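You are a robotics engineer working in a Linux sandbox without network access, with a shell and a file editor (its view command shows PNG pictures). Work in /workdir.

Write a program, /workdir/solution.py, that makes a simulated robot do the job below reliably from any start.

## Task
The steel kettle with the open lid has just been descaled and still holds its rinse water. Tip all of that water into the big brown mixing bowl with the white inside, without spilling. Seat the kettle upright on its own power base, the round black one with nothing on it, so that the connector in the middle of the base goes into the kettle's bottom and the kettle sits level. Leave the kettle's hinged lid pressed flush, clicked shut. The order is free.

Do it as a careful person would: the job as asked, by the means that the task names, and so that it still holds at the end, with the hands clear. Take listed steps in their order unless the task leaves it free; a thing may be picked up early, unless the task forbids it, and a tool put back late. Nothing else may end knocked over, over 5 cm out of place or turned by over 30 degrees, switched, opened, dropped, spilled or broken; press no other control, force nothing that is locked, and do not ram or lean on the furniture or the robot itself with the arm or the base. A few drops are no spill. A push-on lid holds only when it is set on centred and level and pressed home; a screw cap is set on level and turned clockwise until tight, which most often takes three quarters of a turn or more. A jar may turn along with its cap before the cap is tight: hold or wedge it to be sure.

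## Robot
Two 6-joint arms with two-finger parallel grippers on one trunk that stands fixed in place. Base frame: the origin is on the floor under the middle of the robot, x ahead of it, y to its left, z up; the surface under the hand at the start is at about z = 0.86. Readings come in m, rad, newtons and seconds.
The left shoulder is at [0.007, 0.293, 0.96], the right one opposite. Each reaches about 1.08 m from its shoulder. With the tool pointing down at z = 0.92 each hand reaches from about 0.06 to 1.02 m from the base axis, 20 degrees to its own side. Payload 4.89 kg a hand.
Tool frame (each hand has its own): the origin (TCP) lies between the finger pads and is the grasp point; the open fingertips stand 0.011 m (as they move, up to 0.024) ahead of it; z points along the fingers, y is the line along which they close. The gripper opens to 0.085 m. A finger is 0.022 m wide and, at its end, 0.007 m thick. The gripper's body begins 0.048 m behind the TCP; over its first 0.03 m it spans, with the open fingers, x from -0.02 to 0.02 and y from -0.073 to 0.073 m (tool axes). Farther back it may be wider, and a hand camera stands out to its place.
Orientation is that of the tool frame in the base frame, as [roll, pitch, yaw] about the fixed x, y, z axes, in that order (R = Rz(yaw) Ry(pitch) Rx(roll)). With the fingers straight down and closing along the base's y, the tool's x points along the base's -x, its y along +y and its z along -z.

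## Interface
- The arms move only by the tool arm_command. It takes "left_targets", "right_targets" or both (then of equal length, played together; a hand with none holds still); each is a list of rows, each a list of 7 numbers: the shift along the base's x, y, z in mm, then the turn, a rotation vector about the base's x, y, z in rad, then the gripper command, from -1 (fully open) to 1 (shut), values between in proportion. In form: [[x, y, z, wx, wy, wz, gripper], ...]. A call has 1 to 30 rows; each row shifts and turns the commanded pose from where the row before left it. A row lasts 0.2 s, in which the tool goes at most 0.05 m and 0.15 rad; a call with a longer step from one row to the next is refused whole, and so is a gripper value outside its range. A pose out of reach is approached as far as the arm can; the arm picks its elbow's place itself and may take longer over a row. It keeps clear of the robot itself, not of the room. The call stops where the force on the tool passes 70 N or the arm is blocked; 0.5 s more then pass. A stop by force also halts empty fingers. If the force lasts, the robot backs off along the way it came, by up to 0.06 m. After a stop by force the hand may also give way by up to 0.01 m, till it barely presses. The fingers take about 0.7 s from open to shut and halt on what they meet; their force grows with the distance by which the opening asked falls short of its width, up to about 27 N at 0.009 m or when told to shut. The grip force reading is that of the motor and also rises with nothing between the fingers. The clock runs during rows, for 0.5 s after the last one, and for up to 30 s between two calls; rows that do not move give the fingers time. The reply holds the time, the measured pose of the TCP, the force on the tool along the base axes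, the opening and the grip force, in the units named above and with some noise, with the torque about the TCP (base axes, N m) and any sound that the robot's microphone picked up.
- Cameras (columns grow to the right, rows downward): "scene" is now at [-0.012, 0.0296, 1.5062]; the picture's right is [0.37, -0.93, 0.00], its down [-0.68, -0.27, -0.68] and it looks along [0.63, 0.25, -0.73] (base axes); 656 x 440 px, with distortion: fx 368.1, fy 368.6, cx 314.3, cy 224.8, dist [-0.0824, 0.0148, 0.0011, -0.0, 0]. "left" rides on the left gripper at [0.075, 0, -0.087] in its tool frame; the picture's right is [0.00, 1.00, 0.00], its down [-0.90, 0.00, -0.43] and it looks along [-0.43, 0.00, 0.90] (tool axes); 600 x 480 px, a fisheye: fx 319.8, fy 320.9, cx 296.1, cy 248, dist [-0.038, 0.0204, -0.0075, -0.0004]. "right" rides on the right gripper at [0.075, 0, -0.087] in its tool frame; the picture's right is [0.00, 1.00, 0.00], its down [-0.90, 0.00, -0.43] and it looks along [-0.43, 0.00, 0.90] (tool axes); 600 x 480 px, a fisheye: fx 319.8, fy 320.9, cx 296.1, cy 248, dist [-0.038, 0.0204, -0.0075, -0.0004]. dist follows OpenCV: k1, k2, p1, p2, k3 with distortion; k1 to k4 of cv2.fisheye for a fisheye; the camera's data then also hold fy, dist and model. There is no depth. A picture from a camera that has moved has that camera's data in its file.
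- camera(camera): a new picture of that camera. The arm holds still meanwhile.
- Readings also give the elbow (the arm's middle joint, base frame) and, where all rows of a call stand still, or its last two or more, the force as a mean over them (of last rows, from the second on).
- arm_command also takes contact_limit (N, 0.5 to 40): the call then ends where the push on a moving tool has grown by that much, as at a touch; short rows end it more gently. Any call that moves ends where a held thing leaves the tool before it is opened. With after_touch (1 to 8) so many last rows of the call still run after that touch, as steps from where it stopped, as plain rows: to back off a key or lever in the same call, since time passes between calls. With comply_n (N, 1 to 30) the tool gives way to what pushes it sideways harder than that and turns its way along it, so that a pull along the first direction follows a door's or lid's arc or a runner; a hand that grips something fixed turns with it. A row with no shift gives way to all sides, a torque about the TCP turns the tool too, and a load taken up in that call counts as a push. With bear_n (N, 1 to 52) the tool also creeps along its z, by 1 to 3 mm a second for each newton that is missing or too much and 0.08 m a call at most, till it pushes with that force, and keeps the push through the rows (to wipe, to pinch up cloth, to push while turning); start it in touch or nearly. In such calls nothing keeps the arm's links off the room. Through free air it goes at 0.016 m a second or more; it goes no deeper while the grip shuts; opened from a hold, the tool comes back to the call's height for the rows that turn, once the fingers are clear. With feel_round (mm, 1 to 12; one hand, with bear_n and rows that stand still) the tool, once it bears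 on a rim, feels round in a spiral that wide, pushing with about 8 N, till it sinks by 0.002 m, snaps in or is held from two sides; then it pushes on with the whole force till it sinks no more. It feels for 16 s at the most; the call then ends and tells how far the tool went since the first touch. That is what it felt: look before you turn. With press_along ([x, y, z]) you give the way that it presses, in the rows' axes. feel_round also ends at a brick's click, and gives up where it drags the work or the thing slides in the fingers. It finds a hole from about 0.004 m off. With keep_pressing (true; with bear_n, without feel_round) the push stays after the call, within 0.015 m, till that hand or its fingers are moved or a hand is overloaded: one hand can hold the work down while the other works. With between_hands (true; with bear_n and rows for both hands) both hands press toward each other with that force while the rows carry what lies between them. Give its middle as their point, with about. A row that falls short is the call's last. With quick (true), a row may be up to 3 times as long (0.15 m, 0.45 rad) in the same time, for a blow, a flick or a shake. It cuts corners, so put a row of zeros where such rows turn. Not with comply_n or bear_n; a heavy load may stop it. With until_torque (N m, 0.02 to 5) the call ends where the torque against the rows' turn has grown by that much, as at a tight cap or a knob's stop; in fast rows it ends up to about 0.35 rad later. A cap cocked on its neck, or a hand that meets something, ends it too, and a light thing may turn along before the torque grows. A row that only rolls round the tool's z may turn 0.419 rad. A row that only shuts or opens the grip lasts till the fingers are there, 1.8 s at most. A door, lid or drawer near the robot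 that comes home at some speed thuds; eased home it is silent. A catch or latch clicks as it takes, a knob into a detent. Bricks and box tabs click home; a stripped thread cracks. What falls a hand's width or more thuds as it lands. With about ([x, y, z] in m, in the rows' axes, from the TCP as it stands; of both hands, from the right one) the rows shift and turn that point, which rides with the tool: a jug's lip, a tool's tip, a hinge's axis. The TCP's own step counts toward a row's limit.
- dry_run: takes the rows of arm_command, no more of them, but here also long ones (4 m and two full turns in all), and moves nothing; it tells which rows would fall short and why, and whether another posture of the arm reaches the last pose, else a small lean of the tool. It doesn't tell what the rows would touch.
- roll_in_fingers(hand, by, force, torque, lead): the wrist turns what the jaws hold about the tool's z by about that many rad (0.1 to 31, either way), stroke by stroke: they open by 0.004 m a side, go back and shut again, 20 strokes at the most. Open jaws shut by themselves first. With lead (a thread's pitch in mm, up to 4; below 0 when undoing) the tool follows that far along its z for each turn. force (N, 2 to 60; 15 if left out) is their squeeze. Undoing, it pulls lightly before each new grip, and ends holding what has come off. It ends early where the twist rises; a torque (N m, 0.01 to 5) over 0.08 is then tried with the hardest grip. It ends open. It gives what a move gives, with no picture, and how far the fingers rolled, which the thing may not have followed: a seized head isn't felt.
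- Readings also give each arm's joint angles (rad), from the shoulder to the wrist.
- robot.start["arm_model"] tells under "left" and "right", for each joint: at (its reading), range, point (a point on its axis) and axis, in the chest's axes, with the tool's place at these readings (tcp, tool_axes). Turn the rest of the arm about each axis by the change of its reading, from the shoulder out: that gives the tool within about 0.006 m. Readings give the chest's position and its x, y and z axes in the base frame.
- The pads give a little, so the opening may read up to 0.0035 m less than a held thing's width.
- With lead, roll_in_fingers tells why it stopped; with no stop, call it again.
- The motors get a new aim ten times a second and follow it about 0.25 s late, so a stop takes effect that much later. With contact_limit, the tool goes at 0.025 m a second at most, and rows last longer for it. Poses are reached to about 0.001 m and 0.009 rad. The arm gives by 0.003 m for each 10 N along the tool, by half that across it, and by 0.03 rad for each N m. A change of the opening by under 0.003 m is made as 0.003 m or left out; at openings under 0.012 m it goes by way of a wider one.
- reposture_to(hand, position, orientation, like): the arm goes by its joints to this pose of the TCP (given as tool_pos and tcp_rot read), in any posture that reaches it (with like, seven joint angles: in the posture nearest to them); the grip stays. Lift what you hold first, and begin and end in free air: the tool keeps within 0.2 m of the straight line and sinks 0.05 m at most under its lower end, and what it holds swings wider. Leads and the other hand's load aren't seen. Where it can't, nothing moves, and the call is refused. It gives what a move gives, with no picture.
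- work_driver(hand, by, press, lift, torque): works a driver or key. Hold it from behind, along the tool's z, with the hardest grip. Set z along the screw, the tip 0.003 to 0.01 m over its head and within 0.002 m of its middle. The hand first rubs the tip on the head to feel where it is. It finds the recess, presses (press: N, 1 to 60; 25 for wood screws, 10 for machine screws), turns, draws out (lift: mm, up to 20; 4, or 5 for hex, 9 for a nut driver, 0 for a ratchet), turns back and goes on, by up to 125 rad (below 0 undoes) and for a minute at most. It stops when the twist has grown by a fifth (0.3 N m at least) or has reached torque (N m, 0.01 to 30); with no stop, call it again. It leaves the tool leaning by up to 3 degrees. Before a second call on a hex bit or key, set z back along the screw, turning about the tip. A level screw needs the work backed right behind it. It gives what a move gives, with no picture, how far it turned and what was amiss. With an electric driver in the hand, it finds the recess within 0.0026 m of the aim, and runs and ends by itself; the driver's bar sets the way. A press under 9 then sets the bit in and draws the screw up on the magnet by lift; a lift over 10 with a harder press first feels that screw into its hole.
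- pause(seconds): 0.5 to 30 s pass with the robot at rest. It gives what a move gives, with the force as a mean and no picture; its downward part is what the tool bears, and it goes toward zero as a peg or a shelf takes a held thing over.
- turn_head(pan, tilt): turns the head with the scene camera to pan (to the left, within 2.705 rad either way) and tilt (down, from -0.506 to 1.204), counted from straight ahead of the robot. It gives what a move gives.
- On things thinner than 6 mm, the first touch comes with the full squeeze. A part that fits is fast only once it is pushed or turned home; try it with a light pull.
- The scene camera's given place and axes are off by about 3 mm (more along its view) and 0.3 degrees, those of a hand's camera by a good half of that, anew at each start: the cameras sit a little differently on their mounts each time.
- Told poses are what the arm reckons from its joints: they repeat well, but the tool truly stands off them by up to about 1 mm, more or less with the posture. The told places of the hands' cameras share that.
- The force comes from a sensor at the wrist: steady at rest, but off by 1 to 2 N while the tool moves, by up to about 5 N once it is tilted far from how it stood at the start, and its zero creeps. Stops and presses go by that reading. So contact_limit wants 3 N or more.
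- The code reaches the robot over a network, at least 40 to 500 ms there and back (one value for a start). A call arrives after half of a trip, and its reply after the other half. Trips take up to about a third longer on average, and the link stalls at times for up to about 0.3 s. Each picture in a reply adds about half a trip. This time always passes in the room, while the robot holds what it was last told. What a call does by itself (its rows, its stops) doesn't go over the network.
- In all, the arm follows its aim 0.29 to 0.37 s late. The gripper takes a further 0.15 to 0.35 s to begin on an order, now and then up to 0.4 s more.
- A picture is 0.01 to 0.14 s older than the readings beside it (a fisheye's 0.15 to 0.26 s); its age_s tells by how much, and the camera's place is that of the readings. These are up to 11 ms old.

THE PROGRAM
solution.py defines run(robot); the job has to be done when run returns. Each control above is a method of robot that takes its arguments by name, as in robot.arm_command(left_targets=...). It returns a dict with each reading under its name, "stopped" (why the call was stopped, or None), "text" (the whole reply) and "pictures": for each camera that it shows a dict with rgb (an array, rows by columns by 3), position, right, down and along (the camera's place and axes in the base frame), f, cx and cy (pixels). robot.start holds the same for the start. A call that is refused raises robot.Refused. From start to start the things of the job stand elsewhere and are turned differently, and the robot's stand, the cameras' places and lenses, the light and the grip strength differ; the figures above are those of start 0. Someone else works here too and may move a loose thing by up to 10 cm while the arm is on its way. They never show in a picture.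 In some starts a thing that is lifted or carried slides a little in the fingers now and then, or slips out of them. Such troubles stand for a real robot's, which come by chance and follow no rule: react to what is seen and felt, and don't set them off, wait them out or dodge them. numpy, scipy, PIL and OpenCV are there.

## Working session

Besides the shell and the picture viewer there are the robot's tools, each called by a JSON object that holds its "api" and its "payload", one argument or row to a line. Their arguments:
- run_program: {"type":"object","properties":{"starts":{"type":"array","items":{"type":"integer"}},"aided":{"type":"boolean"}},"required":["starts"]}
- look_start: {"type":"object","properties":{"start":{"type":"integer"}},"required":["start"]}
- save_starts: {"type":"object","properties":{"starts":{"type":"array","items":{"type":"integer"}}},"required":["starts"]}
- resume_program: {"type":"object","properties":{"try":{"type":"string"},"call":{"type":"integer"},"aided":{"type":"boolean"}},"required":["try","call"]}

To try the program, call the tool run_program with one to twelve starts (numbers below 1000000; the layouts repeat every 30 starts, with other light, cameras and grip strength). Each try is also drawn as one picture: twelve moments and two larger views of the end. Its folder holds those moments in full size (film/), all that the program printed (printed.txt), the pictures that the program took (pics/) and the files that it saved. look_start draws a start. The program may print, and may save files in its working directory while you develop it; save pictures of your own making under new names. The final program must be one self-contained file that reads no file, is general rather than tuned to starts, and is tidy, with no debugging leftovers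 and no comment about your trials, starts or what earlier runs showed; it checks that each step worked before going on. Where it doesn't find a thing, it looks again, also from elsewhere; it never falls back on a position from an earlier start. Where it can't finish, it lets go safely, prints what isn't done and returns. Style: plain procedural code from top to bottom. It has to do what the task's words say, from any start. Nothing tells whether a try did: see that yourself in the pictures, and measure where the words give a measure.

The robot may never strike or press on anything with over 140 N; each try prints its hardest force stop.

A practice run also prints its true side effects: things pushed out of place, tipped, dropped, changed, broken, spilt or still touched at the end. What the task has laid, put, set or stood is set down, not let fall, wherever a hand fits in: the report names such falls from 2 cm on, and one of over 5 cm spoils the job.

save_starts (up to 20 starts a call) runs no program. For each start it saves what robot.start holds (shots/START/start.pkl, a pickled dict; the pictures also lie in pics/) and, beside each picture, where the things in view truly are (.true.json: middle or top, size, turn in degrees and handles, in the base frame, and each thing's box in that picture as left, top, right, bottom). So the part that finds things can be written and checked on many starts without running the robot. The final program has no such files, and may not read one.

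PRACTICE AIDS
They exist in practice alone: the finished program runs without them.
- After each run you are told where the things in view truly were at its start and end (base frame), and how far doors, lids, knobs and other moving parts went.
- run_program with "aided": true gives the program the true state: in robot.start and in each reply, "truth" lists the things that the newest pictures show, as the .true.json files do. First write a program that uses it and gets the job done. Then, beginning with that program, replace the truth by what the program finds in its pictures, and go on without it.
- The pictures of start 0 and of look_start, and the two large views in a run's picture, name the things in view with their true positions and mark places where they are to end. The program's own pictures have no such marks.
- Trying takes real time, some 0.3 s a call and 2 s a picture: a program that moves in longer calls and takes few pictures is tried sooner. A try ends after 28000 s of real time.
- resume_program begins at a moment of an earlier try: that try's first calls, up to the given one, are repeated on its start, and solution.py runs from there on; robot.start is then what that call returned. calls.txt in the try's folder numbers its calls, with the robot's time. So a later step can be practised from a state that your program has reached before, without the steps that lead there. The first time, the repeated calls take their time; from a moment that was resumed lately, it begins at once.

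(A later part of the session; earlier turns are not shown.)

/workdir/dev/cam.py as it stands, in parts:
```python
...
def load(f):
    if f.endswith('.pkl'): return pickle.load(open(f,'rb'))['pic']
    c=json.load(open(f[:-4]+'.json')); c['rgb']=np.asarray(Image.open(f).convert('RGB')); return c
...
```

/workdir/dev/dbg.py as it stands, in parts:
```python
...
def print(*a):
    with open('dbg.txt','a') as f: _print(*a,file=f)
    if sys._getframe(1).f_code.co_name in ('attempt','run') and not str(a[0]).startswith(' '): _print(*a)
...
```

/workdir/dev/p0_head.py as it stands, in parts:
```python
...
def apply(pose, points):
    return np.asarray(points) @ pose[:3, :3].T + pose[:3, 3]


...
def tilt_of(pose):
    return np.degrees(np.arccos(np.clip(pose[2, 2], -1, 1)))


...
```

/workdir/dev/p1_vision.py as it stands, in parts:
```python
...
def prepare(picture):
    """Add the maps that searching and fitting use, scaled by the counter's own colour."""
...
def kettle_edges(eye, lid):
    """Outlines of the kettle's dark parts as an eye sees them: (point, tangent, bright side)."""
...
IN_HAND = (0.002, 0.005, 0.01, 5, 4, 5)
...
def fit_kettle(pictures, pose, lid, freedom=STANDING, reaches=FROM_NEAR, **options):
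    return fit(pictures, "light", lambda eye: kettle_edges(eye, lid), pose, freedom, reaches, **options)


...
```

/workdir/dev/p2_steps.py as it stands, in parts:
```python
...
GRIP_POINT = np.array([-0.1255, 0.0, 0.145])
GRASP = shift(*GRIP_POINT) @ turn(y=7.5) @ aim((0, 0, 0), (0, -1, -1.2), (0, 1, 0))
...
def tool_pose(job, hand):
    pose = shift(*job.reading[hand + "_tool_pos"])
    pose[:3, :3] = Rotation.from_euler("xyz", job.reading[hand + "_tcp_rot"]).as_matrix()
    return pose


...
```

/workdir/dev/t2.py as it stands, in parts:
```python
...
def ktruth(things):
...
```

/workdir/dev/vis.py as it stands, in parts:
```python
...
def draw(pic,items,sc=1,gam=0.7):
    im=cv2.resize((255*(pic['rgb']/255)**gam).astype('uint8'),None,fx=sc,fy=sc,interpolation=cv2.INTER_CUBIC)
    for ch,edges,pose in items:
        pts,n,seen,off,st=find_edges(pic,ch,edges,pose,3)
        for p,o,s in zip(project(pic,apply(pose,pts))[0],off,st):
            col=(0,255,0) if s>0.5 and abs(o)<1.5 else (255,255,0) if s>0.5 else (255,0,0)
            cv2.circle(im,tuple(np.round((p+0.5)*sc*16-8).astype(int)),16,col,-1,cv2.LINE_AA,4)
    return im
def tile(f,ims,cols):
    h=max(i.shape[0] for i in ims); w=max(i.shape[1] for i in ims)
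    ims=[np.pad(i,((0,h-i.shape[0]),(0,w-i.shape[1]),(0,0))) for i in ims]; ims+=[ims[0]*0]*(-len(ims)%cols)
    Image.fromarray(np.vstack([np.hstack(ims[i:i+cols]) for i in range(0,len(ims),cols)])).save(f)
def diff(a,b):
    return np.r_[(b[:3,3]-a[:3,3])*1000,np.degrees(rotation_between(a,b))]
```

{"api": "run_program", "payload": {
  "starts": [2,7,8,10,11,12,13,14,16,17,18],
  "aided": true
}}

```text
start 2: the program ran to its end; ended at 351 s after 134 calls; force stops 0; side effects: none; picture: runs/016_start2/film.png
truly, at the start (base frame, m): electric kettle middle [0.49, -0.083, 0.97], turned -90.0 degrees; mixing bowl middle [0.49, 0.35, 0.91], turned 80.0 degrees; kettle base top [0.76, -0.275, 0.877], turned -90.0 degrees; kettle lid middle [0.491, -0.104, 1.138], turned to 81.8 degrees (shut 0.0, open 82.0); kettle switch middle [0.392, -0.107, 0.882], turned to 0.0 degrees (shut 0.0, open 14.0)
truly, at the end (base frame, m): electric kettle middle [0.767, -0.308, 0.986], turned -80.0 degrees; mixing bowl middle [0.49, 0.35, 0.91], turned 80.0 degrees; kettle base top [0.76, -0.275, 0.877], turned -90.0 degrees; kettle lid middle [0.762, -0.279, 1.095], turned to -0.0 degrees (shut 0.0, open 82.0)
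truly, parts that move: kettle lid turns from 0 (shut) to 82 (open) degrees: 81.8 at the start, -0 to 81.8 on the way, -0 at the end; kettle switch turns from 0 (shut) to 14 (open) degrees: 0 at the start, 0 to 0 on the way, 0 at the end; coffee pot switch turns from 0 (shut) to 14 (open) degrees: -0 at the start, -0 to -0 on the way, -0 at the end; jam cupboard door turns from 0 (shut) to 100 (open) degrees: 0 at the start, 0 to 0 on the way, 0 at the end; top stack drawer slides from 0 (shut) to 351 (open) mm: 0 at the start, 0 to 0 on the way, 0 at the end; front left hob knob turns from 0 (shut) to 160 (open) degrees: 0 at the start, 0 to 0 on the way, 0 at the end; back left hob knob turns from 0 (shut) to 160 (open) degrees: 0 at the start, 0 to 0 on the way, 0 at the end
Done.

start 7: the program ran to its end; ended at 293 s after 135 calls; force stops 0; side effects: none; picture: runs/016_start7/film.png
truly, at the start (base frame, m): electric kettle middle [0.49, -0.033, 0.97], turned -90.0 degrees; mixing bowl middle [0.457, 0.435, 0.91], turned 83.0 degrees; kettle base top [0.76, -0.225, 0.877], turned -90.0 degrees; kettle lid middle [0.491, -0.054, 1.138], turned to 81.8 degrees (shut 0.0, open 82.0); kettle switch middle [0.392, -0.057, 0.882], turned to 0.0 degrees (shut 0.0, open 14.0)
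truly, at the end (base frame, m): electric kettle middle [0.763, -0.257, 0.986], turned -81.0 degrees; mixing bowl middle [0.457, 0.435, 0.91], turned 83.0 degrees; kettle base top [0.76, -0.225, 0.877], turned -90.0 degrees; kettle lid middle [0.758, -0.229, 1.095], turned to -0.0 degrees (shut 0.0, open 82.0)
truly, parts that move: kettle lid turns from 0 (shut) to 82 (open) degrees: 81.8 at the start, -0 to 81.8 on the way, -0 at the end; kettle switch turns from 0 (shut) to 14 (open) degrees: 0 at the start, 0 to 0 on the way, 0 at the end; coffee pot switch turns from 0 (shut) to 14 (open) degrees: -0 at the start, -0 to -0 on the way, -0 at the end; jam cupboard door turns from 0 (shut) to 100 (open) degrees: 0 at the start, 0 to 0 on the way, 0 at the end; top stack drawer slides from 0 (shut) to 351 (open) mm: 0 at the start, 0 to 0 on the way, 0 at the end; front left hob knob turns from 0 (shut) to 160 (open) degrees: 0 at the start, 0 to 0 on the way, 0 at the end; back left hob knob turns from 0 (shut) to 160 (open) degrees: 0 at the start, 0 to 0 on the way, 0 at the end
Done.

start 8: the program ran to its end; ended at 402 s after 181 calls; force stops 0; side effects: none; picture: runs/016_start8/film.png
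truly, at the start (base frame, m): electric kettle middle [0.49, -0.132, 0.97], turned -90.0 degrees; mixing bowl middle [0.547, 0.283, 0.91], turned -83.0 degrees; kettle base top [0.76, -0.325, 0.877], turned -90.0 degrees; kettle lid middle [0.491, -0.154, 1.138], turned to 81.8 degrees (shut 0.0, open 82.0); kettle switch middle [0.392, -0.156, 0.882], turned to 0.0 degrees (shut 0.0, open 14.0)
truly, at the end (base frame, m): electric kettle middle [0.764, -0.357, 0.986], turned -80.0 degrees; mixing bowl middle [0.547, 0.283, 0.91], turned -83.0 degrees; kettle base top [0.76, -0.325, 0.877], turned -90.0 degrees; kettle lid middle [0.76, -0.328, 1.095], turned to -0.0 degrees (shut 0.0, open 82.0)
truly, parts that move: kettle lid turns from 0 (shut) to 82 (open) degrees: 81.8 at the start, -0 to 81.8 on the way, -0 at the end; kettle switch turns from 0 (shut) to 14 (open) degrees: 0 at the start, 0 to 0 on the way, 0 at the end; coffee pot switch turns from 0 (shut) to 14 (open) degrees: -0 at the start, -0 to -0 on the way, -0 at the end; jam cupboard door turns from 0 (shut) to 100 (open) degrees: 0 at the start, 0 to 0 on the way, 0 at the end; top stack drawer slides from 0 (shut) to 351 (open) mm: 0 at the start, 0 to 0 on the way, 0 at the end; front left hob knob turns from 0 (shut) to 160 (open) degrees: 0 at the start, 0 to 0 on the way, 0 at the end; back left hob knob turns from 0 (shut) to 160 (open) degrees: 0 at the start, 0 to 0 on the way, 0 at the end
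In seat_kettle: the kettle has slid in the fingers.
Done.

start 10: the program ran to its end; ended at 255 s after 121 calls; force stops 0; side effects: kettle is still touched; picture: runs/016_start10/film.png
truly, at the start (base frame, m): electric kettle middle [0.49, -0.033, 0.97], turned -90.0 degrees; mixing bowl middle [0.596, 0.545, 0.91], turned 80.0 degrees; kettle base top [0.76, -0.225, 0.877], turned -90.0 degrees; kettle lid middle [0.491, -0.054, 1.138], turned to 81.8 degrees (shut 0.0, open 82.0); kettle switch middle [0.392, -0.057, 0.882], turned to 0.0 degrees (shut 0.0, open 14.0)
truly, at the end (base frame, m): electric kettle middle [0.507, -0.045, 0.993], turned -100.0 degrees; mixing bowl middle [0.596, 0.545, 0.91], turned 80.0 degrees; kettle base top [0.76, -0.225, 0.877], turned -90.0 degrees; kettle lid middle [0.532, 0.003, 1.091], turned to -0.0 degrees (shut 0.0, open 82.0); kettle switch middle [0.391, -0.065, 0.928], turned to -0.0 degrees (shut 0.0, open 14.0); coffee pot switch middle [0.658, -0.012, 0.898], turned to -0.0 degrees (shut 0.0, open 14.0); electric coffee pot middle [0.75, -0.012, 0.961], turned -78.0 degrees; kettle base middle [0.76, -0.225, 0.871], turned -102.0 degrees; coffee pot base middle [0.74, 0.035, 0.871], turned -78.0 degrees; top stack drawer middle [0.553, -0.114, 0.707], slid to 0.0 (shut 0.0, open 0.351)
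truly, parts that move: kettle lid turns from 0 (shut) to 82 (open) degrees: 81.8 at the start, 0 to 81.8 on the way, -0 at the end; kettle switch turns from 0 (shut) to 14 (open) degrees: 0 at the start, 0 to 0 on the way, -0 at the end; coffee pot switch turns from 0 (shut) to 14 (open) degrees: -0 at the start, -0 to -0 on the way, -0 at the end; jam cupboard door turns from 0 (shut) to 100 (open) degrees: 0 at the start, 0 to 0 on the way, 0 at the end; top stack drawer slides from 0 (shut) to 351 (open) mm: 0 at the start, 0 to 0 on the way, 0 at the end; cup cupboard door turns from 0 (shut) to 100 (open) degrees: 0 at the start, 0 to 0 on the way, 0 at the end
In seat_kettle: the kettle has slid in the fingers.
In withdraw: the kettle is not seen in the hand.
In withdraw: the kettle is not seen in the hand.
In withdraw: the kettle is not seen in the hand.
Not done: seat_kettle

start 11: the program ran to its end; ended at 306 s after 134 calls; force stops 0; side effects: none; picture: runs/016_start11/film.png
truly, at the start (base frame, m): electric kettle middle [0.49, -0.133, 0.97], turned -90.0 degrees; mixing bowl middle [0.493, 0.41, 0.91], turned 106.0 degrees; kettle base top [0.76, -0.325, 0.877], turned -90.0 degrees; kettle lid middle [0.491, -0.154, 1.138], turned to 81.8 degrees (shut 0.0, open 82.0); kettle switch middle [0.392, -0.157, 0.882], turned to 0.0 degrees (shut 0.0, open 14.0)
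truly, at the end (base frame, m): electric kettle middle [0.763, -0.358, 0.986], turned -80.0 degrees; mixing bowl middle [0.493, 0.41, 0.91], turned 106.0 degrees; kettle base top [0.76, -0.325, 0.877], turned -90.0 degrees; kettle lid middle [0.759, -0.329, 1.095], turned to -0.0 degrees (shut 0.0, open 82.0)
truly, parts that move: kettle lid turns from 0 (shut) to 82 (open) degrees: 81.8 at the start, -0 to 81.8 on the way, -0 at the end; kettle switch turns from 0 (shut) to 14 (open) degrees: 0 at the start, 0 to 0 on the way, 0 at the end; coffee pot switch turns from 0 (shut) to 14 (open) degrees: -0 at the start, -0 to -0 on the way, -0 at the end; jam cupboard door turns from 0 (shut) to 100 (open) degrees: 0 at the start, 0 to 0 on the way, 0 at the end; top stack drawer slides from 0 (shut) to 351 (open) mm: 0 at the start, 0 to 0 on the way, 0 at the end; front left hob knob turns from 0 (shut) to 160 (open) degrees: 0 at the start, 0 to 0 on the way, 0 at the end; back left hob knob turns from 0 (shut) to 160 (open) degrees: 0 at the start, 0 to 0 on the way, 0 at the end
Done.

start 12: the program ran to its end; ended at 291 s after 134 calls; force stops 0; side effects: none; picture: runs/016_start12/film.png
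truly, at the start (base frame, m): electric kettle middle [0.49, -0.083, 0.97], turned -90.0 degrees; mixing bowl middle [0.466, 0.48, 0.91], turned -8.0 degrees; kettle base top [0.76, -0.275, 0.877], turned -90.0 degrees; kettle lid middle [0.491, -0.104, 1.138], turned to 81.8 degrees (shut 0.0, open 82.0); kettle switch middle [0.392, -0.107, 0.882], turned to 0.0 degrees (shut 0.0, open 14.0)
truly, at the end (base frame, m): electric kettle middle [0.763, -0.307, 0.986], turned -81.0 degrees; mixing bowl middle [0.466, 0.48, 0.91], turned -8.0 degrees; kettle base top [0.76, -0.275, 0.877], turned -90.0 degrees; kettle lid middle [0.759, -0.278, 1.095], turned to -0.0 degrees (shut 0.0, open 82.0)
truly, parts that move: kettle lid turns from 0 (shut) to 82 (open) degrees: 81.8 at the start, -0 to 81.8 on the way, -0 at the end; kettle switch turns from 0 (shut) to 14 (open) degrees: 0 at the start, 0 to 0 on the way, 0 at the end; coffee pot switch turns from 0 (shut) to 14 (open) degrees: -0 at the start, -0 to -0 on the way, -0 at the end; jam cupboard door turns from 0 (shut) to 100 (open) degrees: 0 at the start, 0 to 0 on the way, 0 at the end; top stack drawer slides from 0 (shut) to 351 (open) mm: 0 at the start, 0 to 0 on the way, 0 at the end; cup cupboard door turns from 0 (shut) to 100 (open) degrees: 0 at the start, 0 to 0 on the way, 0 at the end; front left hob knob turns from 0 (shut) to 160 (open) degrees: 0 at the start, 0 to 0 on the way, 0 at the end; back left hob knob turns from 0 (shut) to 160 (open) degrees: 0 at the start, 0 to 0 on the way, 0 at the end
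Done.

start 13: the program ran to its end; ended at 318 s after 137 calls; force stops 0; side effects: none; picture: runs/016_start13/film.png
truly, at the start (base frame, m): electric kettle middle [0.49, -0.133, 0.97], turned -90.0 degrees; mixing bowl middle [0.511, 0.367, 0.91], turned -84.0 degrees; kettle base top [0.76, -0.325, 0.877], turned -90.0 degrees; kettle lid middle [0.491, -0.154, 1.138], turned to 81.8 degrees (shut 0.0, open 82.0)
truly, at the end (base frame, m): electric kettle middle [0.764, -0.356, 0.986], turned -82.0 degrees; mixing bowl middle [0.511, 0.367, 0.91], turned -84.0 degrees; kettle base top [0.76, -0.325, 0.877], turned -90.0 degrees; kettle lid middle [0.76, -0.327, 1.095], turned to -0.0 degrees (shut 0.0, open 82.0)
truly, parts that move: kettle lid turns from 0 (shut) to 82 (open) degrees: 81.8 at the start, 0 to 81.8 on the way, -0 at the end; kettle switch turns from 0 (shut) to 14 (open) degrees: 0 at the start, 0 to 0 on the way, 0 at the end; jam cupboard door turns from 0 (shut) to 100 (open) degrees: 0 at the start, 0 to 0 on the way, 0 at the end; coffee pot switch turns from 0 (shut) to 14 (open) degrees: -0 at the start, -0 to -0 on the way, -0 at the end; top stack drawer slides from 0 (shut) to 351 (open) mm: 0 at the start, 0 to 0 on the way, 0 at the end; front left hob knob turns from 0 (shut) to 160 (open) degrees: 0 at the start, 0 to 0 on the way, 0 at the end; back left hob knob turns from 0 (shut) to 160 (open) degrees: 0 at the start, 0 to 0 on the way, 0 at the end
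Done.

start 14: the program ran to its end; ended at 316 s after 140 calls; force stops 0; side effects: none; picture: runs/016_start14/film.png
truly, at the start (base frame, m): electric kettle middle [0.49, -0.082, 0.97], turned -90.0 degrees; mixing bowl middle [0.468, 0.395, 0.91], turned 71.0 degrees; kettle base top [0.76, -0.275, 0.877], turned -90.0 degrees; kettle lid middle [0.491, -0.104, 1.138], turned to 81.8 degrees (shut 0.0, open 82.0); kettle switch middle [0.392, -0.106, 0.882], turned to 0.0 degrees (shut 0.0, open 14.0)
truly, at the end (base frame, m): electric kettle middle [0.763, -0.305, 0.986], turned -82.0 degrees; mixing bowl middle [0.468, 0.395, 0.91], turned 71.0 degrees; kettle base top [0.76, -0.275, 0.877], turned -90.0 degrees; kettle lid middle [0.76, -0.276, 1.095], turned to -0.0 degrees (shut 0.0, open 82.0)
truly, parts that move: kettle lid turns from 0 (shut) to 82 (open) degrees: 81.8 at the start, 0 to 81.8 on the way, -0 at the end; kettle switch turns from 0 (shut) to 14 (open) degrees: 0 at the start, 0 to 0 on the way, 0 at the end; coffee pot switch turns from 0 (shut) to 14 (open) degrees: -0 at the start, -0 to -0 on the way, -0 at the end; jam cupboard door turns from 0 (shut) to 100 (open) degrees: 0 at the start, 0 to 0 on the way, 0 at the end; top stack drawer slides from 0 (shut) to 351 (open) mm: 0 at the start, 0 to 0 on the way, 0 at the end; front left hob knob turns from 0 (shut) to 160 (open) degrees: 0 at the start, 0 to 0 on the way, 0 at the end; back left hob knob turns from 0 (shut) to 160 (open) degrees: 0 at the start, 0 to 0 on the way, 0 at the end
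Done.

start 16: the program ran to its end; ended at 287 s after 138 calls; force stops 0; side effects: none; picture: runs/016_start16/film.png
truly, at the start (base frame, m): electric kettle middle [0.49, -0.083, 0.97], turned -90.0 degrees; mixing bowl middle [0.508, 0.35, 0.91], turned -109.0 degrees; kettle base top [0.76, -0.275, 0.877], turned -90.0 degrees; kettle lid middle [0.491, -0.104, 1.138], turned to 81.8 degrees (shut 0.0, open 82.0)
truly, at the end (base frame, m): electric kettle middle [0.763, -0.305, 0.986], turned -82.0 degrees; mixing bowl middle [0.508, 0.35, 0.91], turned -109.0 degrees; kettle base top [0.76, -0.275, 0.877], turned -90.0 degrees; kettle lid middle [0.76, -0.276, 1.095], turned to -0.0 degrees (shut 0.0, open 82.0)
truly, parts that move: kettle lid turns from 0 (shut) to 82 (open) degrees: 81.8 at the start, 0 to 81.8 on the way, -0 at the end; kettle switch turns from 0 (shut) to 14 (open) degrees: 0 at the start, 0 to 0 on the way, 0 at the end; coffee pot switch turns from 0 (shut) to 14 (open) degrees: -0 at the start, -0 to -0 on the way, -0 at the end; jam cupboard door turns from 0 (shut) to 100 (open) degrees: 0 at the start, 0 to 0 on the way, 0 at the end; top stack drawer slides from 0 (shut) to 351 (open) mm: 0 at the start, 0 to 0 on the way, 0 at the end; front left hob knob turns from 0 (shut) to 160 (open) degrees: 0 at the start, 0 to 0 on the way, 0 at the end; back left hob knob turns from 0 (shut) to 160 (open) degrees: 0 at the start, 0 to 0 on the way, 0 at the end
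Done.

start 17: the program ran to its end; ended at 378 s after 187 calls; force stops 0; side effects: none; picture: runs/016_start17/film.png
truly, at the start (base frame, m): electric kettle middle [0.49, -0.083, 0.97], turned -90.0 degrees; mixing bowl middle [0.481, 0.36, 0.91], turned -30.0 degrees; kettle base top [0.76, -0.275, 0.877], turned -90.0 degrees; kettle lid middle [0.491, -0.104, 1.138], turned to 81.8 degrees (shut 0.0, open 82.0)
truly, at the end (base frame, m): electric kettle middle [0.764, -0.308, 0.986], turned -79.0 degrees; mixing bowl middle [0.481, 0.36, 0.91], turned -30.0 degrees; kettle base top [0.76, -0.275, 0.877], turned -90.0 degrees; kettle lid middle [0.759, -0.279, 1.095], turned to -0.0 degrees (shut 0.0, open 82.0)
truly, parts that move: kettle lid turns from 0 (shut) to 82 (open) degrees: 81.8 at the start, -0 to 81.8 on the way, -0 at the end; kettle switch turns from 0 (shut) to 14 (open) degrees: 0 at the start, 0 to 0 on the way, 0 at the end; coffee pot switch turns from 0 (shut) to 14 (open) degrees: -0 at the start, -0 to -0 on the way, -0 at the end; jam cupboard door turns from 0 (shut) to 100 (open) degrees: 0 at the start, 0 to 0 on the way, 0 at the end; top stack drawer slides from 0 (shut) to 351 (open) mm: 0 at the start, 0 to 0 on the way, 0 at the end; front left hob knob turns from 0 (shut) to 160 (open) degrees: 0 at the start, 0 to 0 on the way, 0 at the end; back left hob knob turns from 0 (shut) to 160 (open) degrees: 0 at the start, 0 to 0 on the way, 0 at the end
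In seat_kettle: the kettle has slid in the fingers.
Done.

start 18: the program ran to its end; ended at 299 s after 140 calls; force stops 0; side effects: none; picture: runs/016_start18/film.png
truly, at the start (base frame, m): electric kettle middle [0.49, -0.082, 0.97], turned -90.0 degrees; mixing bowl middle [0.531, 0.328, 0.91], turned 85.0 degrees; kettle base top [0.76, -0.275, 0.877], turned -90.0 degrees; kettle lid middle [0.491, -0.104, 1.138], turned to 81.8 degrees (shut 0.0, open 82.0); kettle switch middle [0.392, -0.106, 0.882], turned to 0.0 degrees (shut 0.0, open 14.0)
truly, at the end (base frame, m): electric kettle middle [0.764, -0.305, 0.986], turned -81.0 degrees; mixing bowl middle [0.531, 0.328, 0.91], turned 86.0 degrees; kettle base top [0.76, -0.275, 0.877], turned -90.0 degrees; kettle lid middle [0.76, -0.276, 1.095], turned to -0.0 degrees (shut 0.0, open 82.0)
truly, parts that move: kettle lid turns from 0 (shut) to 82 (open) degrees: 81.8 at the start, -0 to 81.8 on the way, -0 at the end; kettle switch turns from 0 (shut) to 14 (open) degrees: 0 at the start, 0 to 0 on the way, 0 at the end; coffee pot switch turns from 0 (shut) to 14 (open) degrees: -0 at the start, -0 to -0 on the way, -0 at the end; jam cupboard door turns from 0 (shut) to 100 (open) degrees: 0 at the start, 0 to 0 on the way, 0 at the end; top stack drawer slides from 0 (shut) to 351 (open) mm: 0 at the start, 0 to 0 on the way, 0 at the end; front left hob knob turns from 0 (shut) to 160 (open) degrees: 0 at the start, 0 to 0 on the way, 0 at the end; back left hob knob turns from 0 (shut) to 160 (open) degrees: 0 at the start, 0 to 0 on the way, 0 at the end
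Done.
```

```bash
cd /workdir; for s in 10; do echo "== $s"; cat runs/016_start$s/dbg.txt | cut -c1-230 ; done; for s in 8 17; do echo "== $s"; cat runs/016_start$s/dbg.txt | cut -c1-200 | sed -n '/find base/,$p' ; done
```

```text
== 10
#01 [9] t=24 find kettle [490.  -1.] yaw 90.4 q 0.85 true [0.49, -0.033, 0.97]
#02 [13] t=36 kettle right q 0.95 moved [-0.6  1.8 -0. ] err [-0.8  1.5  0.   0.  -0.   0.5] lid 81.8
    lid 82.0 q 0.94
#03 [16] t=39 kettle right q 0.72 moved [ 0.5 -0.6 -0.6] err [-0.3  0.9  0.   0.  -0.  -0.1] lid 81.8
  [20] t=52 play:449<move:464<shut_lid:675 right [0.4898, 0.0114, 1.1127] F [-0.5, -2.4, 1.1] o 0.0235 stopped in row 14 (right hand): the force on the tool changed by as much as was asked; the commanded pose now  ['heard: click']
#04 [24] t=58 kettle right q 0.87 moved [-0.1  2.6  0.3] err [-0.1  0.5 -0.2 -0.2  0.1 -0.5] lid -0.0
    lid 0.0 q 0.26
#05 [29] t=71 find kettle [490.   2.] yaw 90.8 q 0.90 true [0.49, -0.03, 0.97]
#06 [32] t=74 find bowl [593. 543.] yaw 0.0 q 0.90 true [0.596, 0.545, 0.91]
#07 [35] t=80 kettle left q 0.89 moved [ 0.9 -0.8 -0.4] err [ 0.8 -1.5 -0.2 -0.2  0.1 -0.2] lid -0.0
#08 [38] t=83 kettle left q 0.90 moved [ 1.  -0.  -0.2] err [ 1.8 -1.5 -0.2 -0.2  0.1 -0.4] lid -0.0
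#09 [41] t=89 kettle left q 0.86 moved [ 0.5  0.4 -0.2] err [ 2.2 -1.1 -0.2 -0.2  0.1 -0.6] lid -0.0
#10 [45] t=97 hold left q 0.86 slip [ 0.6 -1.5  0.   0.1  4.1 -0.2] at [491.3  -3.3 920.6] tilt 28.6 err [ 2.4 -1.4  0.2 -0.5  0.  -0.4] o 0.0275 17.7 Fz -11.3
#11 [48] t=100 hold left q 0.83 slip [ 0.7 -1.6  1.1 -0.1  3.3 -0.2] at [ 492.3    3.4 1059.5] tilt 34.2 err [ 2.3  0.2  0.5  0.2 -0.1  0. ] o 0.0273 17.7 Fz -10.4
#12 [51] t=107 hold left q 0.86 slip [ 1.3 -1.9  2.6  0.3 -1.4 -2.3] at [ 494.5  329.3 1092. ] tilt 50.2 err [ 1.8  0.6  0.7 -0.2 -0.  -0. ] o 0.0235 19.9 Fz -10.2
#13 [55] t=120 bowl fisheye [595.9 546.2] q 0.68 true [0.596, 0.545, 0.91]
#14 [58] t=123 hold left q 0.84 slip [ 1.8 -2.   1.7  0.1 -1.9 -3. ] at [ 484.1  312.2 1067. ] tilt 69.4 err [ 3.   0.9  1.2 -0.3 -0.3  0.1] o 0.0235 19.9 Fz -9.8
#15 [63] t=140 hold left q 0.91 slip [ 2.5 -2.4  1.4  0.6 -4.8 -5.5] at [ 518.8  378.4 1161.9] tilt 114.9 err [ 2.6  1.7  0.5 -0.3 -0.1  0.2] o 0.0253 19.1 Fz -6.5
    weigh 6.70 t=142 pour:725<empty_kettle:744<attempt:823
    weigh 6.80 t=144 pour:727<empty_kettle:744<attempt:823
#16 [74] t=171 hold left q 0.89 slip [ 2.4 -2.2  8.6  3.8  2.8 -3.5] at [481.3 -20.  888.9] tilt 7.9 err [ 3.  -1.5 -0.2 -0.4  0.  -0.7] o 0.0264 18.2 Fz -8.3
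#17 [77] t=174 hold left q 0.87 slip [ 2.6 -2.5  9.4  7.   5.9  0.1] at [475.6  -8.1 887.9] tilt 4.4 err [ 2.7 -0.9 -0.5 -0.3  0.2 -0.8] o 0.0284 18.3 Fz -8.5
    weigh 8.10 t=176 put_back:645<empty_kettle:747<attempt:823
  [79] t=181 play:449<move:464<lower:623 left [0.4938, -0.1218, 1.0151] F [0.4, 0.1, -7.8] o 0.0268 stopped in row 21 (left hand): the force on the tool changed by as much as was asked; the commanded pose now l []
    weigh -0.20 t=187 put_back:648<empty_kettle:747<attempt:823
#18 [87] t=197 find kettle [481.   1.] yaw 94.9 q 0.90 true [0.484, -0.031, 0.97]
#19 [90] t=200 find base [ 764. -226.] yaw 0.0 q 0.88 true [0.76, -0.225, 0.877]
#20 [94] t=212 base fisheye [ 759.5 -225. ] q 0.94 true [0.76, -0.225, 0.871]
#21 [97] t=215 base radial [ 762.3 -225.3] q 0.90 true [0.76, -0.225, 0.871]
#22 [101] t=224 kettle right q 0.90 moved [ 0.  -0.  -0.3] err [-0.2 -0.6 -0.  -0.  -0.   0. ] lid -0.0
#23 [104] t=228 kettle right q 0.92 moved [ 0.3  0.1 -0.1] err [ 0.2 -0.5 -0.  -0.  -0.  -0.1] lid -0.0
#24 [107] t=233 kettle right q 0.88 moved [ 0.8  0.4 -0.4] err [ 0.5 -0.2 -0.  -0.  -0.  -0.3] lid -0.0
#25 [111] t=239 hold right q 0.90 slip [ 4.  10.7 28.5  4.3  4.5 -4.6] at [490.5 -16.  867.4] tilt 5.8 err [ 1.4 -0.4 -0.5 -0.2 -0.2 -0.5] o 0.0268 19.6 Fz -9.4
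In seat_kettle: the kettle has slid in the fingers.
    ^^^ [111] t=239
#26 [115] t=243 hold right q 0.22 slip [ 4.  10.7 28.5  4.3  4.5 -4.6] at [482.5   2.3 910. ] tilt 0.3 err [-8.7 37.7 30.5 12.6 -9.  14.6] o 0.0264 19.5 Fz -7.5
In withdraw: the kettle is not seen in the hand.
    ^^^ [115] t=243
#27 [118] t=249 hold right q 0.23 slip [ 4.  10.7 28.5  4.3  4.5 -4.6] at [483.3   1.6 909.8] tilt 0.2 err [-7.7 36.3 29.9 12.2 -9.6 14.5] o 0.026 19.5 Fz -7.3
In withdraw: the kettle is not seen in the hand.
    ^^^ [118] t=249
#28 [121] t=255 hold right q 0.22 slip [ 4.  10.7 28.5  4.3  4.5 -4.6] at [482.6   2.1 910.5] tilt 0.2 err [-8.6 36.7 30.4 12.3 -9.7 14.8] o 0.0255 19.4 Fz -7.1
In withdraw: the kettle is not seen in the hand.
    ^^^ [121] t=255
Not done: seat_kettle
== 8
#19 [90] t=219 find base [ 762. -331.] yaw 0.0 q 0.83 true [0.76, -0.325, 0.877]
#20 [94] t=232 base fisheye [ 759.5 -325.2] q 0.96 true [0.76, -0.325, 0.871]
#21 [97] t=235 base radial [ 758.5 -329.6] q 0.83 true [0.76, -0.325, 0.871]
#22 [101] t=245 kettle right q 0.85 moved [-0.9  3.4  0.2] err [-0.1 -0.9 -0.  -0.   0.1  0. ] lid -0.0
#23 [104] t=249 kettle right q 0.89 moved [ 1.   0.2 -0.2] err [ 0.9 -0.7 -0.  -0.   0.1 -0.2] lid -0.0
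#24 [107] t=256 kettle right q 0.79 moved [ 0.1  0.4 -0.1] err [ 0.7 -0.9 -0.2 -0.2 -0.2 -0.1] lid -0.0
#25 [111] t=262 hold right q 0.88 slip [ 3.5  2.3 17.5  3.4 -0.9 -2.2] at [485.4 -96.1 891.9] tilt 3.8 err [ 1.8 -0.8 -1.6 -0.3  0.  -0.6] o 0.024 35.7 Fz -12.9
In seat_kettle: the kettle has slid in the fingers.
    ^^^ [111] t=262
#26 [115] t=267 hold right q 0.89 slip [ 3.7  2.  17.2  3.5 -1.  -2.1] at [488.4 -97.  910.6] tilt 0.1 err [ 1.8 -0.7 -0.9 -0.1 -0.1 -0.3] o 0.024 36.4 Fz -12.3
#27 [118] t=270 hold right q 0.90 slip [ 3.6  2.3 17.7  3.4 -0.9 -2.2] at [486.6 -97.3 893.5] tilt 0.3 err [ 1.5 -0.6 -1.5 -0.3  0.  -0.4] o 0.024 35.9 Fz -11.3
    weigh 11.30 t=272 put_back:645<withdraw:813<attempt:823
  [120] t=278 play:449<move:464<lower:623 right [0.4857, -0.2192, 1.0216] F [0.1, -1.5, -9.9] o 0.024 stopped in row 22 (right hand): the force on the tool changed by as much as was asked; the command
    weigh 2.80 t=284 put_back:648<withdraw:813<attempt:823
#28 [131] t=306 find kettle [ 486. -101.] yaw 91.4 q 0.86 true [0.486, -0.129, 0.97]
#29 [134] t=310 find base [ 762. -330.] yaw 0.0 q 0.83 true [0.76, -0.325, 0.877]
#30 [138] t=322 base fisheye [ 759.3 -325.7] q 0.97 true [0.76, -0.325, 0.871]
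#31 [141] t=326 base radial [ 758.3 -329.7] q 0.81 true [0.76, -0.325, 0.871]
#32 [145] t=336 kettle right q 0.88 moved [-1.   3.2  0.2] err [-0.5 -0.8  0.2  0.2 -0.1  0.4] lid -0.0
#33 [148] t=340 kettle right q 0.88 moved [ 0.7 -0.1 -0.2] err [ 0.2 -0.9  0.2  0.2 -0.1  0.2] lid -0.0
#34 [151] t=347 kettle right q 0.85 moved [ 0.   0.4 -0.2] err [ 0.2 -0.5  0.2  0.2 -0.1  0. ] lid -0.0
#35 [155] t=353 hold right q 0.87 slip [ 0.8  0.1  0.1 -0.2 -0.6 -1. ] at [488.8 -95.6 906.7] tilt 1.1 err [ 1.1 -0.7 -0.9 -0.3  0.  -0.3] o 0.0244 35.5 Fz -12.6
#36 [158] t=359 hold right q 0.81 slip [ 2.9 -1.3 10.9  4.3 -0.1 -9.4] at [ 554.8 -329.2  894.2] tilt 4.4 err [ 1.4 -0.5 -0.7 -0.2 -0.1 -0.5] o 0.0244 34.8 Fz -11.7
#37 [162] t=365 hold right q 0.88 slip [ 4.1 -1.9 16.2  5.8 -1.2 -9.8] at [ 754.6 -325.5  908. ] tilt 1.9 err [ 0.5  0.7 -0.3  0.4 -0.3  0.4] o 0.0236 35.7 Fz -10.9
#38 [165] t=368 hold right q 0.85 slip [  3.9  -1.6  16.    6.   -1.  -10. ] at [ 759.5 -326.2  910.1] tilt 0.5 err [ 1.1  0.5 -0.5  0.4 -0.2  0. ] o 0.0236 35.3 Fz -12.2
#39 [167] t=370 base radial [ 759.8 -330.5] q 0.62 true [0.76, -0.325, 0.871]
#40 [170] t=373 hold right q 0.79 slip [  3.8  -1.6  16.    6.1  -0.9 -10. ] at [ 758.6 -326.4  892. ] tilt 0.7 err [ 0.9  0.3 -0.6  0.2 -0.3 -0. ] o 0.0236 35.8 Fz -11.9
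  [171] t=377 play:449<move:464<lower:623 right [0.7819, -0.4452, 1.0359] F [-0.8, -2.2, -9.5] o 0.0236 stopped in row 13 (right hand): the force on the tool changed by as much as was asked; the comma
#41 [173] t=378 hold right q 0.77 slip [ 4.  -1.6 15.9  6.2 -1.  -9.9] at [ 758.5 -325.   876. ] tilt 0.3 err [ 0.1  0.5 -0.2  0.4 -0.2  0.8] o 0.0236 35.6 Fz -8.2
#42 [178] t=387 kettle right q 0.64 moved [ 0.4 -0.6  0.3] err [ 0.8 -0.5 -1.7 -0.3  0.6 -0.1] lid -0.0
Done.
== 17
#19 [90] t=205 find base [ 759. -271.] yaw 0.0 q 0.86 true [0.76, -0.275, 0.877]
#20 [94] t=218 base fisheye [ 757.9 -276.3] q 0.98 true [0.76, -0.275, 0.871]
#21 [97] t=220 base radial [ 762.1 -271.5] q 0.87 true [0.76, -0.275, 0.871]
#22 [101] t=230 kettle right q 0.89 moved [-0.2 -3.9 -0.1] err [-1.7 -2.6 -0.2 -0.2  0.1 -0. ] lid -0.0
#23 [104] t=234 kettle right q 0.90 moved [ 1.2  0.3 -0.2] err [-0.6 -2.2 -0.2 -0.2  0.1 -0.2] lid -0.0
#24 [107] t=239 kettle right q 0.79 moved [ 0.3  0.4 -0.1] err [-0.2 -1.8 -0.2 -0.2  0.1 -0.4] lid -0.0
#25 [111] t=245 hold right q 0.88 slip [ 4.7  5.6 22.3  2.3  0.8  1.8] at [483.5 -54.2 881.8] tilt 2.2 err [ 1.  -1.1 -0.7 -0.2  0.1 -0.4] o 0.0252 23.4 Fz -10.3
In seat_kettle: the kettle has slid in the fingers.
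    ^^^ [111] t=245
#26 [115] t=249 hold right q 0.88 slip [ 4.8  5.6 22.3  2.8  0.9  2.2] at [487.2 -48.4 909.5] tilt 0.5 err [ 0.4 -1.7 -1.  -0.5  0.4 -0.6] o 0.0252 23.5 Fz -10.3
#27 [118] t=252 hold right q 0.87 slip [ 4.5  5.8 22.1  3.   0.9  2.5] at [487.1 -47.5 895.8] tilt 0.3 err [ 0.7 -1.8 -0.7 -0.5  0.3 -0.7] o 0.0252 23.8 Fz -9.8
    weigh 9.80 t=254 put_back:645<withdraw:813<attempt:823
  [120] t=258 play:449<move:464<lower:623 right [0.483, -0.1694, 1.0304] F [0.6, -2.2, -7.5] o 0.0247 stopped in row 21 (right hand): the force on the tool changed by as much as was asked; the command
    weigh 1.00 t=265 put_back:648<withdraw:813<attempt:823
#28 [131] t=286 find kettle [483. -45.] yaw 93.6 q 0.93 true [0.487, -0.079, 0.97]
#29 [134] t=289 find base [ 759. -271.] yaw 0.0 q 0.86 true [0.76, -0.275, 0.877]
#30 [138] t=301 base fisheye [ 757.9 -276.4] q 0.95 true [0.76, -0.275, 0.871]
#31 [141] t=304 base radial [ 761.9 -271.4] q 0.87 true [0.76, -0.275, 0.871]
#32 [145] t=313 kettle right q 0.89 moved [-0.1 -3.8  0. ] err [-1.5 -1.4  0.1  0.1 -0.2  0.5] lid -0.0
#33 [148] t=317 kettle right q 0.91 moved [ 1.1  0.4 -0.2] err [-0.4 -1.   0.1  0.1 -0.2  0.3] lid -0.0
#34 [151] t=323 kettle right q 0.81 moved [ 0.4  0.4 -0.1] err [-0.  -0.7  0.1  0.1 -0.2  0.1] lid -0.0
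#35 [155] t=329 hold right q 0.88 slip [ 1.4 -0.4  3.5  0.7 -0.4 -1.2] at [484.8 -48.6 902.7] tilt 1.1 err [ 0.9 -0.9 -1.1 -0.3  0.1 -0.7] o 0.0245 24.1 Fz -10.3
#36 [158] t=333 hold right q 0.82 slip [ 1.4 -0.5  3.4  0.9 -0.4 -0.8] at [ 546.5 -276.   906.9] tilt 0.4 err [ 0.4 -1.2 -1.2 -0.3  0.1 -0.1] o 0.0245 23.5 Fz -10.0
#37 [162] t=339 hold right q 0.90 slip [ 3.  -1.6 10.8  1.4  0.7 -1.4] at [ 758.  -280.5  901.7] tilt 1.1 err [ 0.6 -0.3 -0.7  0.2 -0.3  0.1] o 0.0257 22.8 Fz -9.6
#38 [165] t=342 hold right q 0.91 slip [ 2.8 -1.6 10.9  1.5  0.8 -1.5] at [ 757.3 -277.7  909.3] tilt 0.5 err [ 0.6  0.  -1.   0.3 -0.2  0.1] o 0.0257 23.2 Fz -10.0
#39 [168] t=344 hold right q 0.91 slip [ 2.6 -1.5 10.8  1.5  0.8 -1.5] at [ 758.8 -276.4  911.1] tilt 0.2 err [ 0.3 -0.1 -0.8  0.2 -0.1 -0. ] o 0.0257 23.3 Fz -10.4
#40 [170] t=346 base radial [ 762.3 -271.7] q 0.65 true [0.76, -0.275, 0.871]
#41 [173] t=348 hold right q 0.86 slip [ 2.8 -1.7 10.9  1.6  0.9 -1.4] at [ 756.3 -276.3  892.5] tilt 0.2 err [ 0.4 -0.5 -1.1  0.1 -0.2  0.1] o 0.0257 23.0 Fz -10.2
#42 [176] t=351 hold right q 0.87 slip [ 2.7 -1.2 10.7  1.6  0.9 -1.4] at [ 758.2 -276.2  892. ] tilt 0.1 err [ 0.7 -0.3 -1.1  0.1 -0.  -0.1] o 0.0257 22.4 Fz -9.8
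  [177] t=355 play:449<move:464<lower:623 right [0.7813, -0.3976, 1.0304] F [1.2, -2.8, -6.4] o 0.0257 stopped in row 13 (right hand): the force on the tool changed by as much as was asked; the comman
#43 [179] t=356 hold right q 0.80 slip [ 2.8 -1.3 10.6  1.8  1.  -1.4] at [ 757.7 -276.3  875. ] tilt 0.1 err [ 0.8 -0.5 -1.1 -0.1  0.  -0.4] o 0.0257 22.9 Fz -8.2
#44 [184] t=364 kettle right q 0.71 moved [-0.2 -0.3  0.3] err [ 0.1 -0.6 -1.9 -0.2  0.4  0.2] lid -0.0
Done.
```

View /workdir/runs/016_start10/film.png

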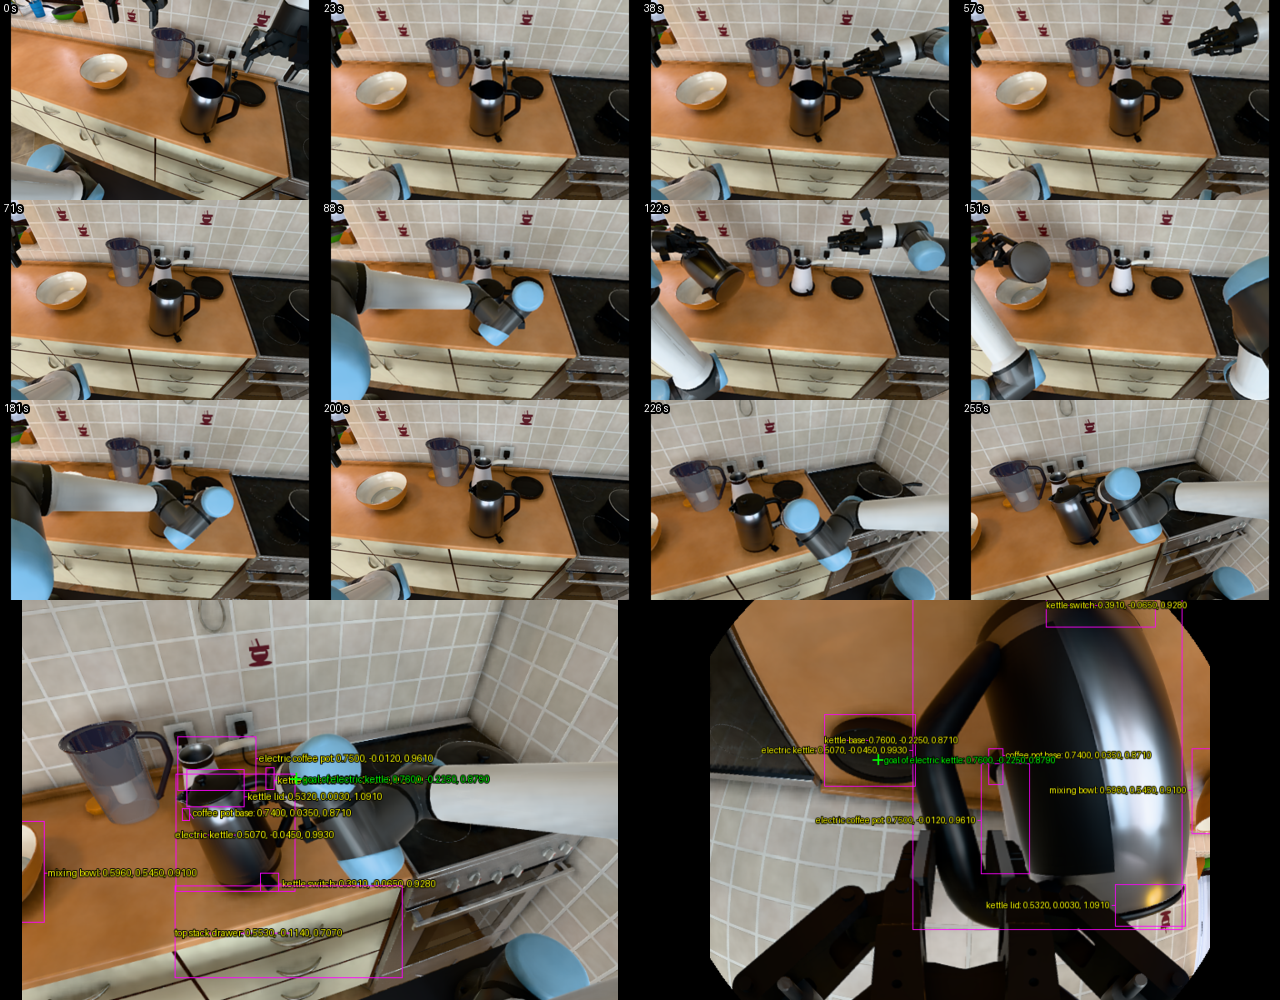

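```bash
cd /workdir/dev; cat ev.py; cat t2.py | head -40; cat vis.py | head -30
```

```text
from t2 import *
exec(open("p0_head.py").read()); exec(open("p1_vision.py").read()); np.set_printoptions(suppress=True,linewidth=200,precision=1)
src=open('p2_steps.py').read(); exec(src)
def tp(r,h):
    return tool_pose(SimpleNamespace(reading=r),h)
E_={}
for pat in sys.argv[2:]:
  for f in sorted(glob.glob(f'/workdir/runs/{pat}/snap*.pkl')):
    d=pickle.load(open(f,'rb')); who=d['who'].split(':')[0]
    if who!=sys.argv[1]: continue
    K,lid,T=ktruth(d['T'].values())
    if K is None: continue
    pic=prepare(d['pic']); look=lambda job,c:pic
    job=SimpleNamespace(reading=d['r'],hold=d['hold'],lid=d['lid'],kettle=d['kettle'])
    Q=[]; _f=fit
    def fit(*a,**k): r=_f(*a,**k); Q.append(r[1]); return r
    try:
        if who=='track_hold': P=track_hold(job,d['cam'])
        else: track_kettle(job,d['cam']); P=job.kettle
    except Trouble as t: print(f[14:],t,max(Q)); fit=_f; continue
    fit=_f
    X=np.linalg.inv(K)@P; e=diff(np.eye(4),X); key=d['cam']+' '+d['who'].split('<')[1]
    E_.setdefault(key,[]).append(np.r_[e,max(Q)*10,len(Q)])
    if abs(e[:3]).max()>3 or abs(e[3:]).max()>1.5 or max(Q)<0.55: print(f[14:],key,e,round(max(Q),2),len(Q))
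for k,v in E_.items(): v=np.array(v); print(k.ljust(26),len(v),'mean',v.mean(0),'sd',v.std(0)[:7])
from vis import *
import sys
def ktruth(things):
    T={t['name']:t for t in things}
    if 'electric kettle' not in T or 'kettle lid' not in T: return None,None,T
    k=T['electric kettle']; l=T['kettle lid']
    A=[[-0.0325,0,0.11],[-0.126,0,0.14],[-0.063,0,0.219]]; B=[k['centre'],k['handles'][0],l['pivot']]
    if 'kettle switch' in T: A.append([-0.037,0.064,0.022]); B.append(T['kettle switch']['pivot'])
    A=np.array(A);B=np.array(B)
    R=Rotation.align_vectors(B-B.mean(0),A-A.mean(0))[0].as_matrix()
    P=np.eye(4); P[:3,:3]=R; P[:3,3]=B.mean(0)-R@A.mean(0)
    return P,l['now'],T
if __name__=='__main__':
    ims=[]
    for f in sorted(glob.glob('/workdir/runs/00[789]_start0/snap*.pkl')):
        d=pickle.load(open(f,'rb')); pic=prepare(d['pic'])
        K,lid,T=ktruth(d['r']['truth'])
        if K is None: print(f[14:],'no truth',list(T)); continue
        lid=LID_OPEN if lid>40 else 0.0
        g=K@shift(0.004,-0.004,0)@turn(z=2)
        a,qa=fit_kettle([pic],g,lid,STANDING); b,qb=fit_kettle([pic],g,lid,LOOSE)
        s=''
        if 'kettle base' in T:
            A=shift(0.76,-0.275,0.86); c,qc=fit([pic],'light',base_edges,A@shift(0.004,0.004),SLIDING); s=f'base {diff(A,c)[:2]} {qc:.2f}'
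        print(f[14:].ljust(40),diff(K,a)[[0,1,5]],f'{qa:.2f}',diff(K,b),f'{qb:.2f}',s)
        if any(k in f for k in sys.argv[1:]): ims.append(draw(pic,[('light',lambda e:kettle_edges(e,lid),b),('light',base_edges,shift(0.76,-0.275,0.86))]))
    if ims: tile('/tmp/a.png',ims,3)
exec(open('/workdir/dev/p0_head.py').read()); exec(open('/workdir/dev/p1_vision.py').read())
import pickle, json, glob, time
from PIL import Image
np.set_printoptions(suppress=True,linewidth=200,precision=1)
def loadp(f):
    if f.endswith('.pkl'): return prepare(pickle.load(open(f,'rb'))['pic'])
    c={k:(np.array(v) if isinstance(v,list) else v) for k,v in json.load(open(f[:-4]+'.json')).items()}; c['rgb']=np.asarray(Image.open(f).convert('RGB')); return prepare(c)
def draw(pic,items,sc=1,gam=0.7):
    im=cv2.resize((255*(pic['rgb']/255)**gam).astype('uint8'),None,fx=sc,fy=sc,interpolation=cv2.INTER_CUBIC)
    for ch,edges,pose in items:
        pts,n,seen,off,st=find_edges(pic,ch,edges,pose,3)
        for p,o,s in zip(project(pic,apply(pose,pts))[0],off,st):
            col=(0,255,0) if s>0.5 and abs(o)<1.5 else (255,255,0) if s>0.5 else (255,0,0)
            cv2.circle(im,tuple(np.round((p+0.5)*sc*16-8).astype(int)),16,col,-1,cv2.LINE_AA,4)
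    return im
def tile(f,ims,cols):
    h=max(i.shape[0] for i in ims); w=max(i.shape[1] for i in ims)
    ims=[np.pad(i,((0,h-i.shape[0]),(0,w-i.shape[1]),(0,0))) for i in ims]; ims+=[ims[0]*0]*(-len(ims)%cols)
    Image.fromarray(np.vstack([np.hstack(ims[i:i+cols]) for i in range(0,len(ims),cols)])).save(f)
def diff(a,b):
    return np.r_[(b[:3,3]-a[:3,3])*1000,np.degrees(rotation_between(a,b))]
```

```bash
cd /workdir/dev; cat > h1.py <<'E'
from t2 import *
exec(open('p2_steps.py').read())
ims=[]
for n in (24,25,26,27,28):
    d=pickle.load(open(f'/workdir/runs/016_start10/snap{n}_right.pkl','rb'))
    K,lid,T=ktruth(d['T'].values()); pic=prepare(d['pic'])
    tool=tool_pose(SimpleNamespace(reading=d['r']),'right')
    H=np.linalg.inv(K)@tool
    as_taken=tool@np.linalg.inv(GRASP)
    X=np.linalg.inv(as_taken)@K
    print(n,'tcp in kettle',H[:3,3]*1000,'rot',Rotation.from_matrix(X[:3,:3]).as_rotvec(degrees=True),'grip pt moved',(apply(X,GRIP_POINT)-GRIP_POINT)*1000,'closing axis',np.round(H[:3,1]*100),'tilt',tilt_of(K),K[:3,3]*1000)
    t=time.time(); p,q=fit_kettle([pic],K,0.0,IN_HAND,pivot=GRIP_POINT); print('   from truth',diff(K,p),q,time.time()-t)
    ims.append(draw(pic,[('light',lambda e:kettle_edges(e,0.0),p)]))
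tile('/tmp/a.png',ims[:3],3)
E
python3 h1.py
```

```text
24 tcp in kettle [-125.9   -0.2  145.5] rot [ 0.   0.1 -0.3] grip pt moved [ 0.4  0.2 -0.5] closing axis [ 99.   0. -13.] tilt 0.04861636950005011 [482.1   2.  860. ]
   from truth [ 0.9 -0.2 -0.5 -0.2 -0.1 -0.4] 0.887499988079071 0.1176145076751709
25 tcp in kettle [-121.4   10.8  173.4] rot [ 4.5  4.4 -4.1] grip pt moved [ -7.   -8.2 -28.7] closing axis [100.   6.  -6.] tilt 5.793265310503959 [489.1 -15.6 867.9]
   from truth [ 1.4 -0.4 -0.5 -0.1 -0.2 -0.4] 0.9021739363670349 0.09517264366149902
26 tcp in kettle [-128.3   22.3  178.2] rot [ 14.   16.6 -19.3] grip pt moved [-13.3 -11.9 -36. ] closing axis [94. 33. 11.] tilt 15.293499653153754 [491.2 -35.4 879.5]
   from truth [ 0.8 -0.1  0.4 -0.1 -0.  -0.3] 0.9012676477432251 0.10404539108276367
27 tcp in kettle [-128.6   23.8  178.2] rot [ 14.7  16.2 -19.1] grip pt moved [-13.2 -12.9 -36.5] closing axis [94. 32. 11.] tilt 15.391610386183762 [491.  -34.7 879.9]
   from truth [ 1.1 -0.5  0.2 -0.3 -0.2 -0.7] 0.8950657844543457 0.07825541496276855
28 tcp in kettle [-128.7   24.1  178.3] rot [ 14.7  16.3 -19.4] grip pt moved [-13.4 -13.2 -36.7] closing axis [94. 33. 11.] tilt 15.450670236946975 [491.2 -34.6 880.1]
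   from truth [ 0.8 -0.6  0.  -0.3 -0.2 -0.4] 0.8921979069709778 0.08105683326721191
```

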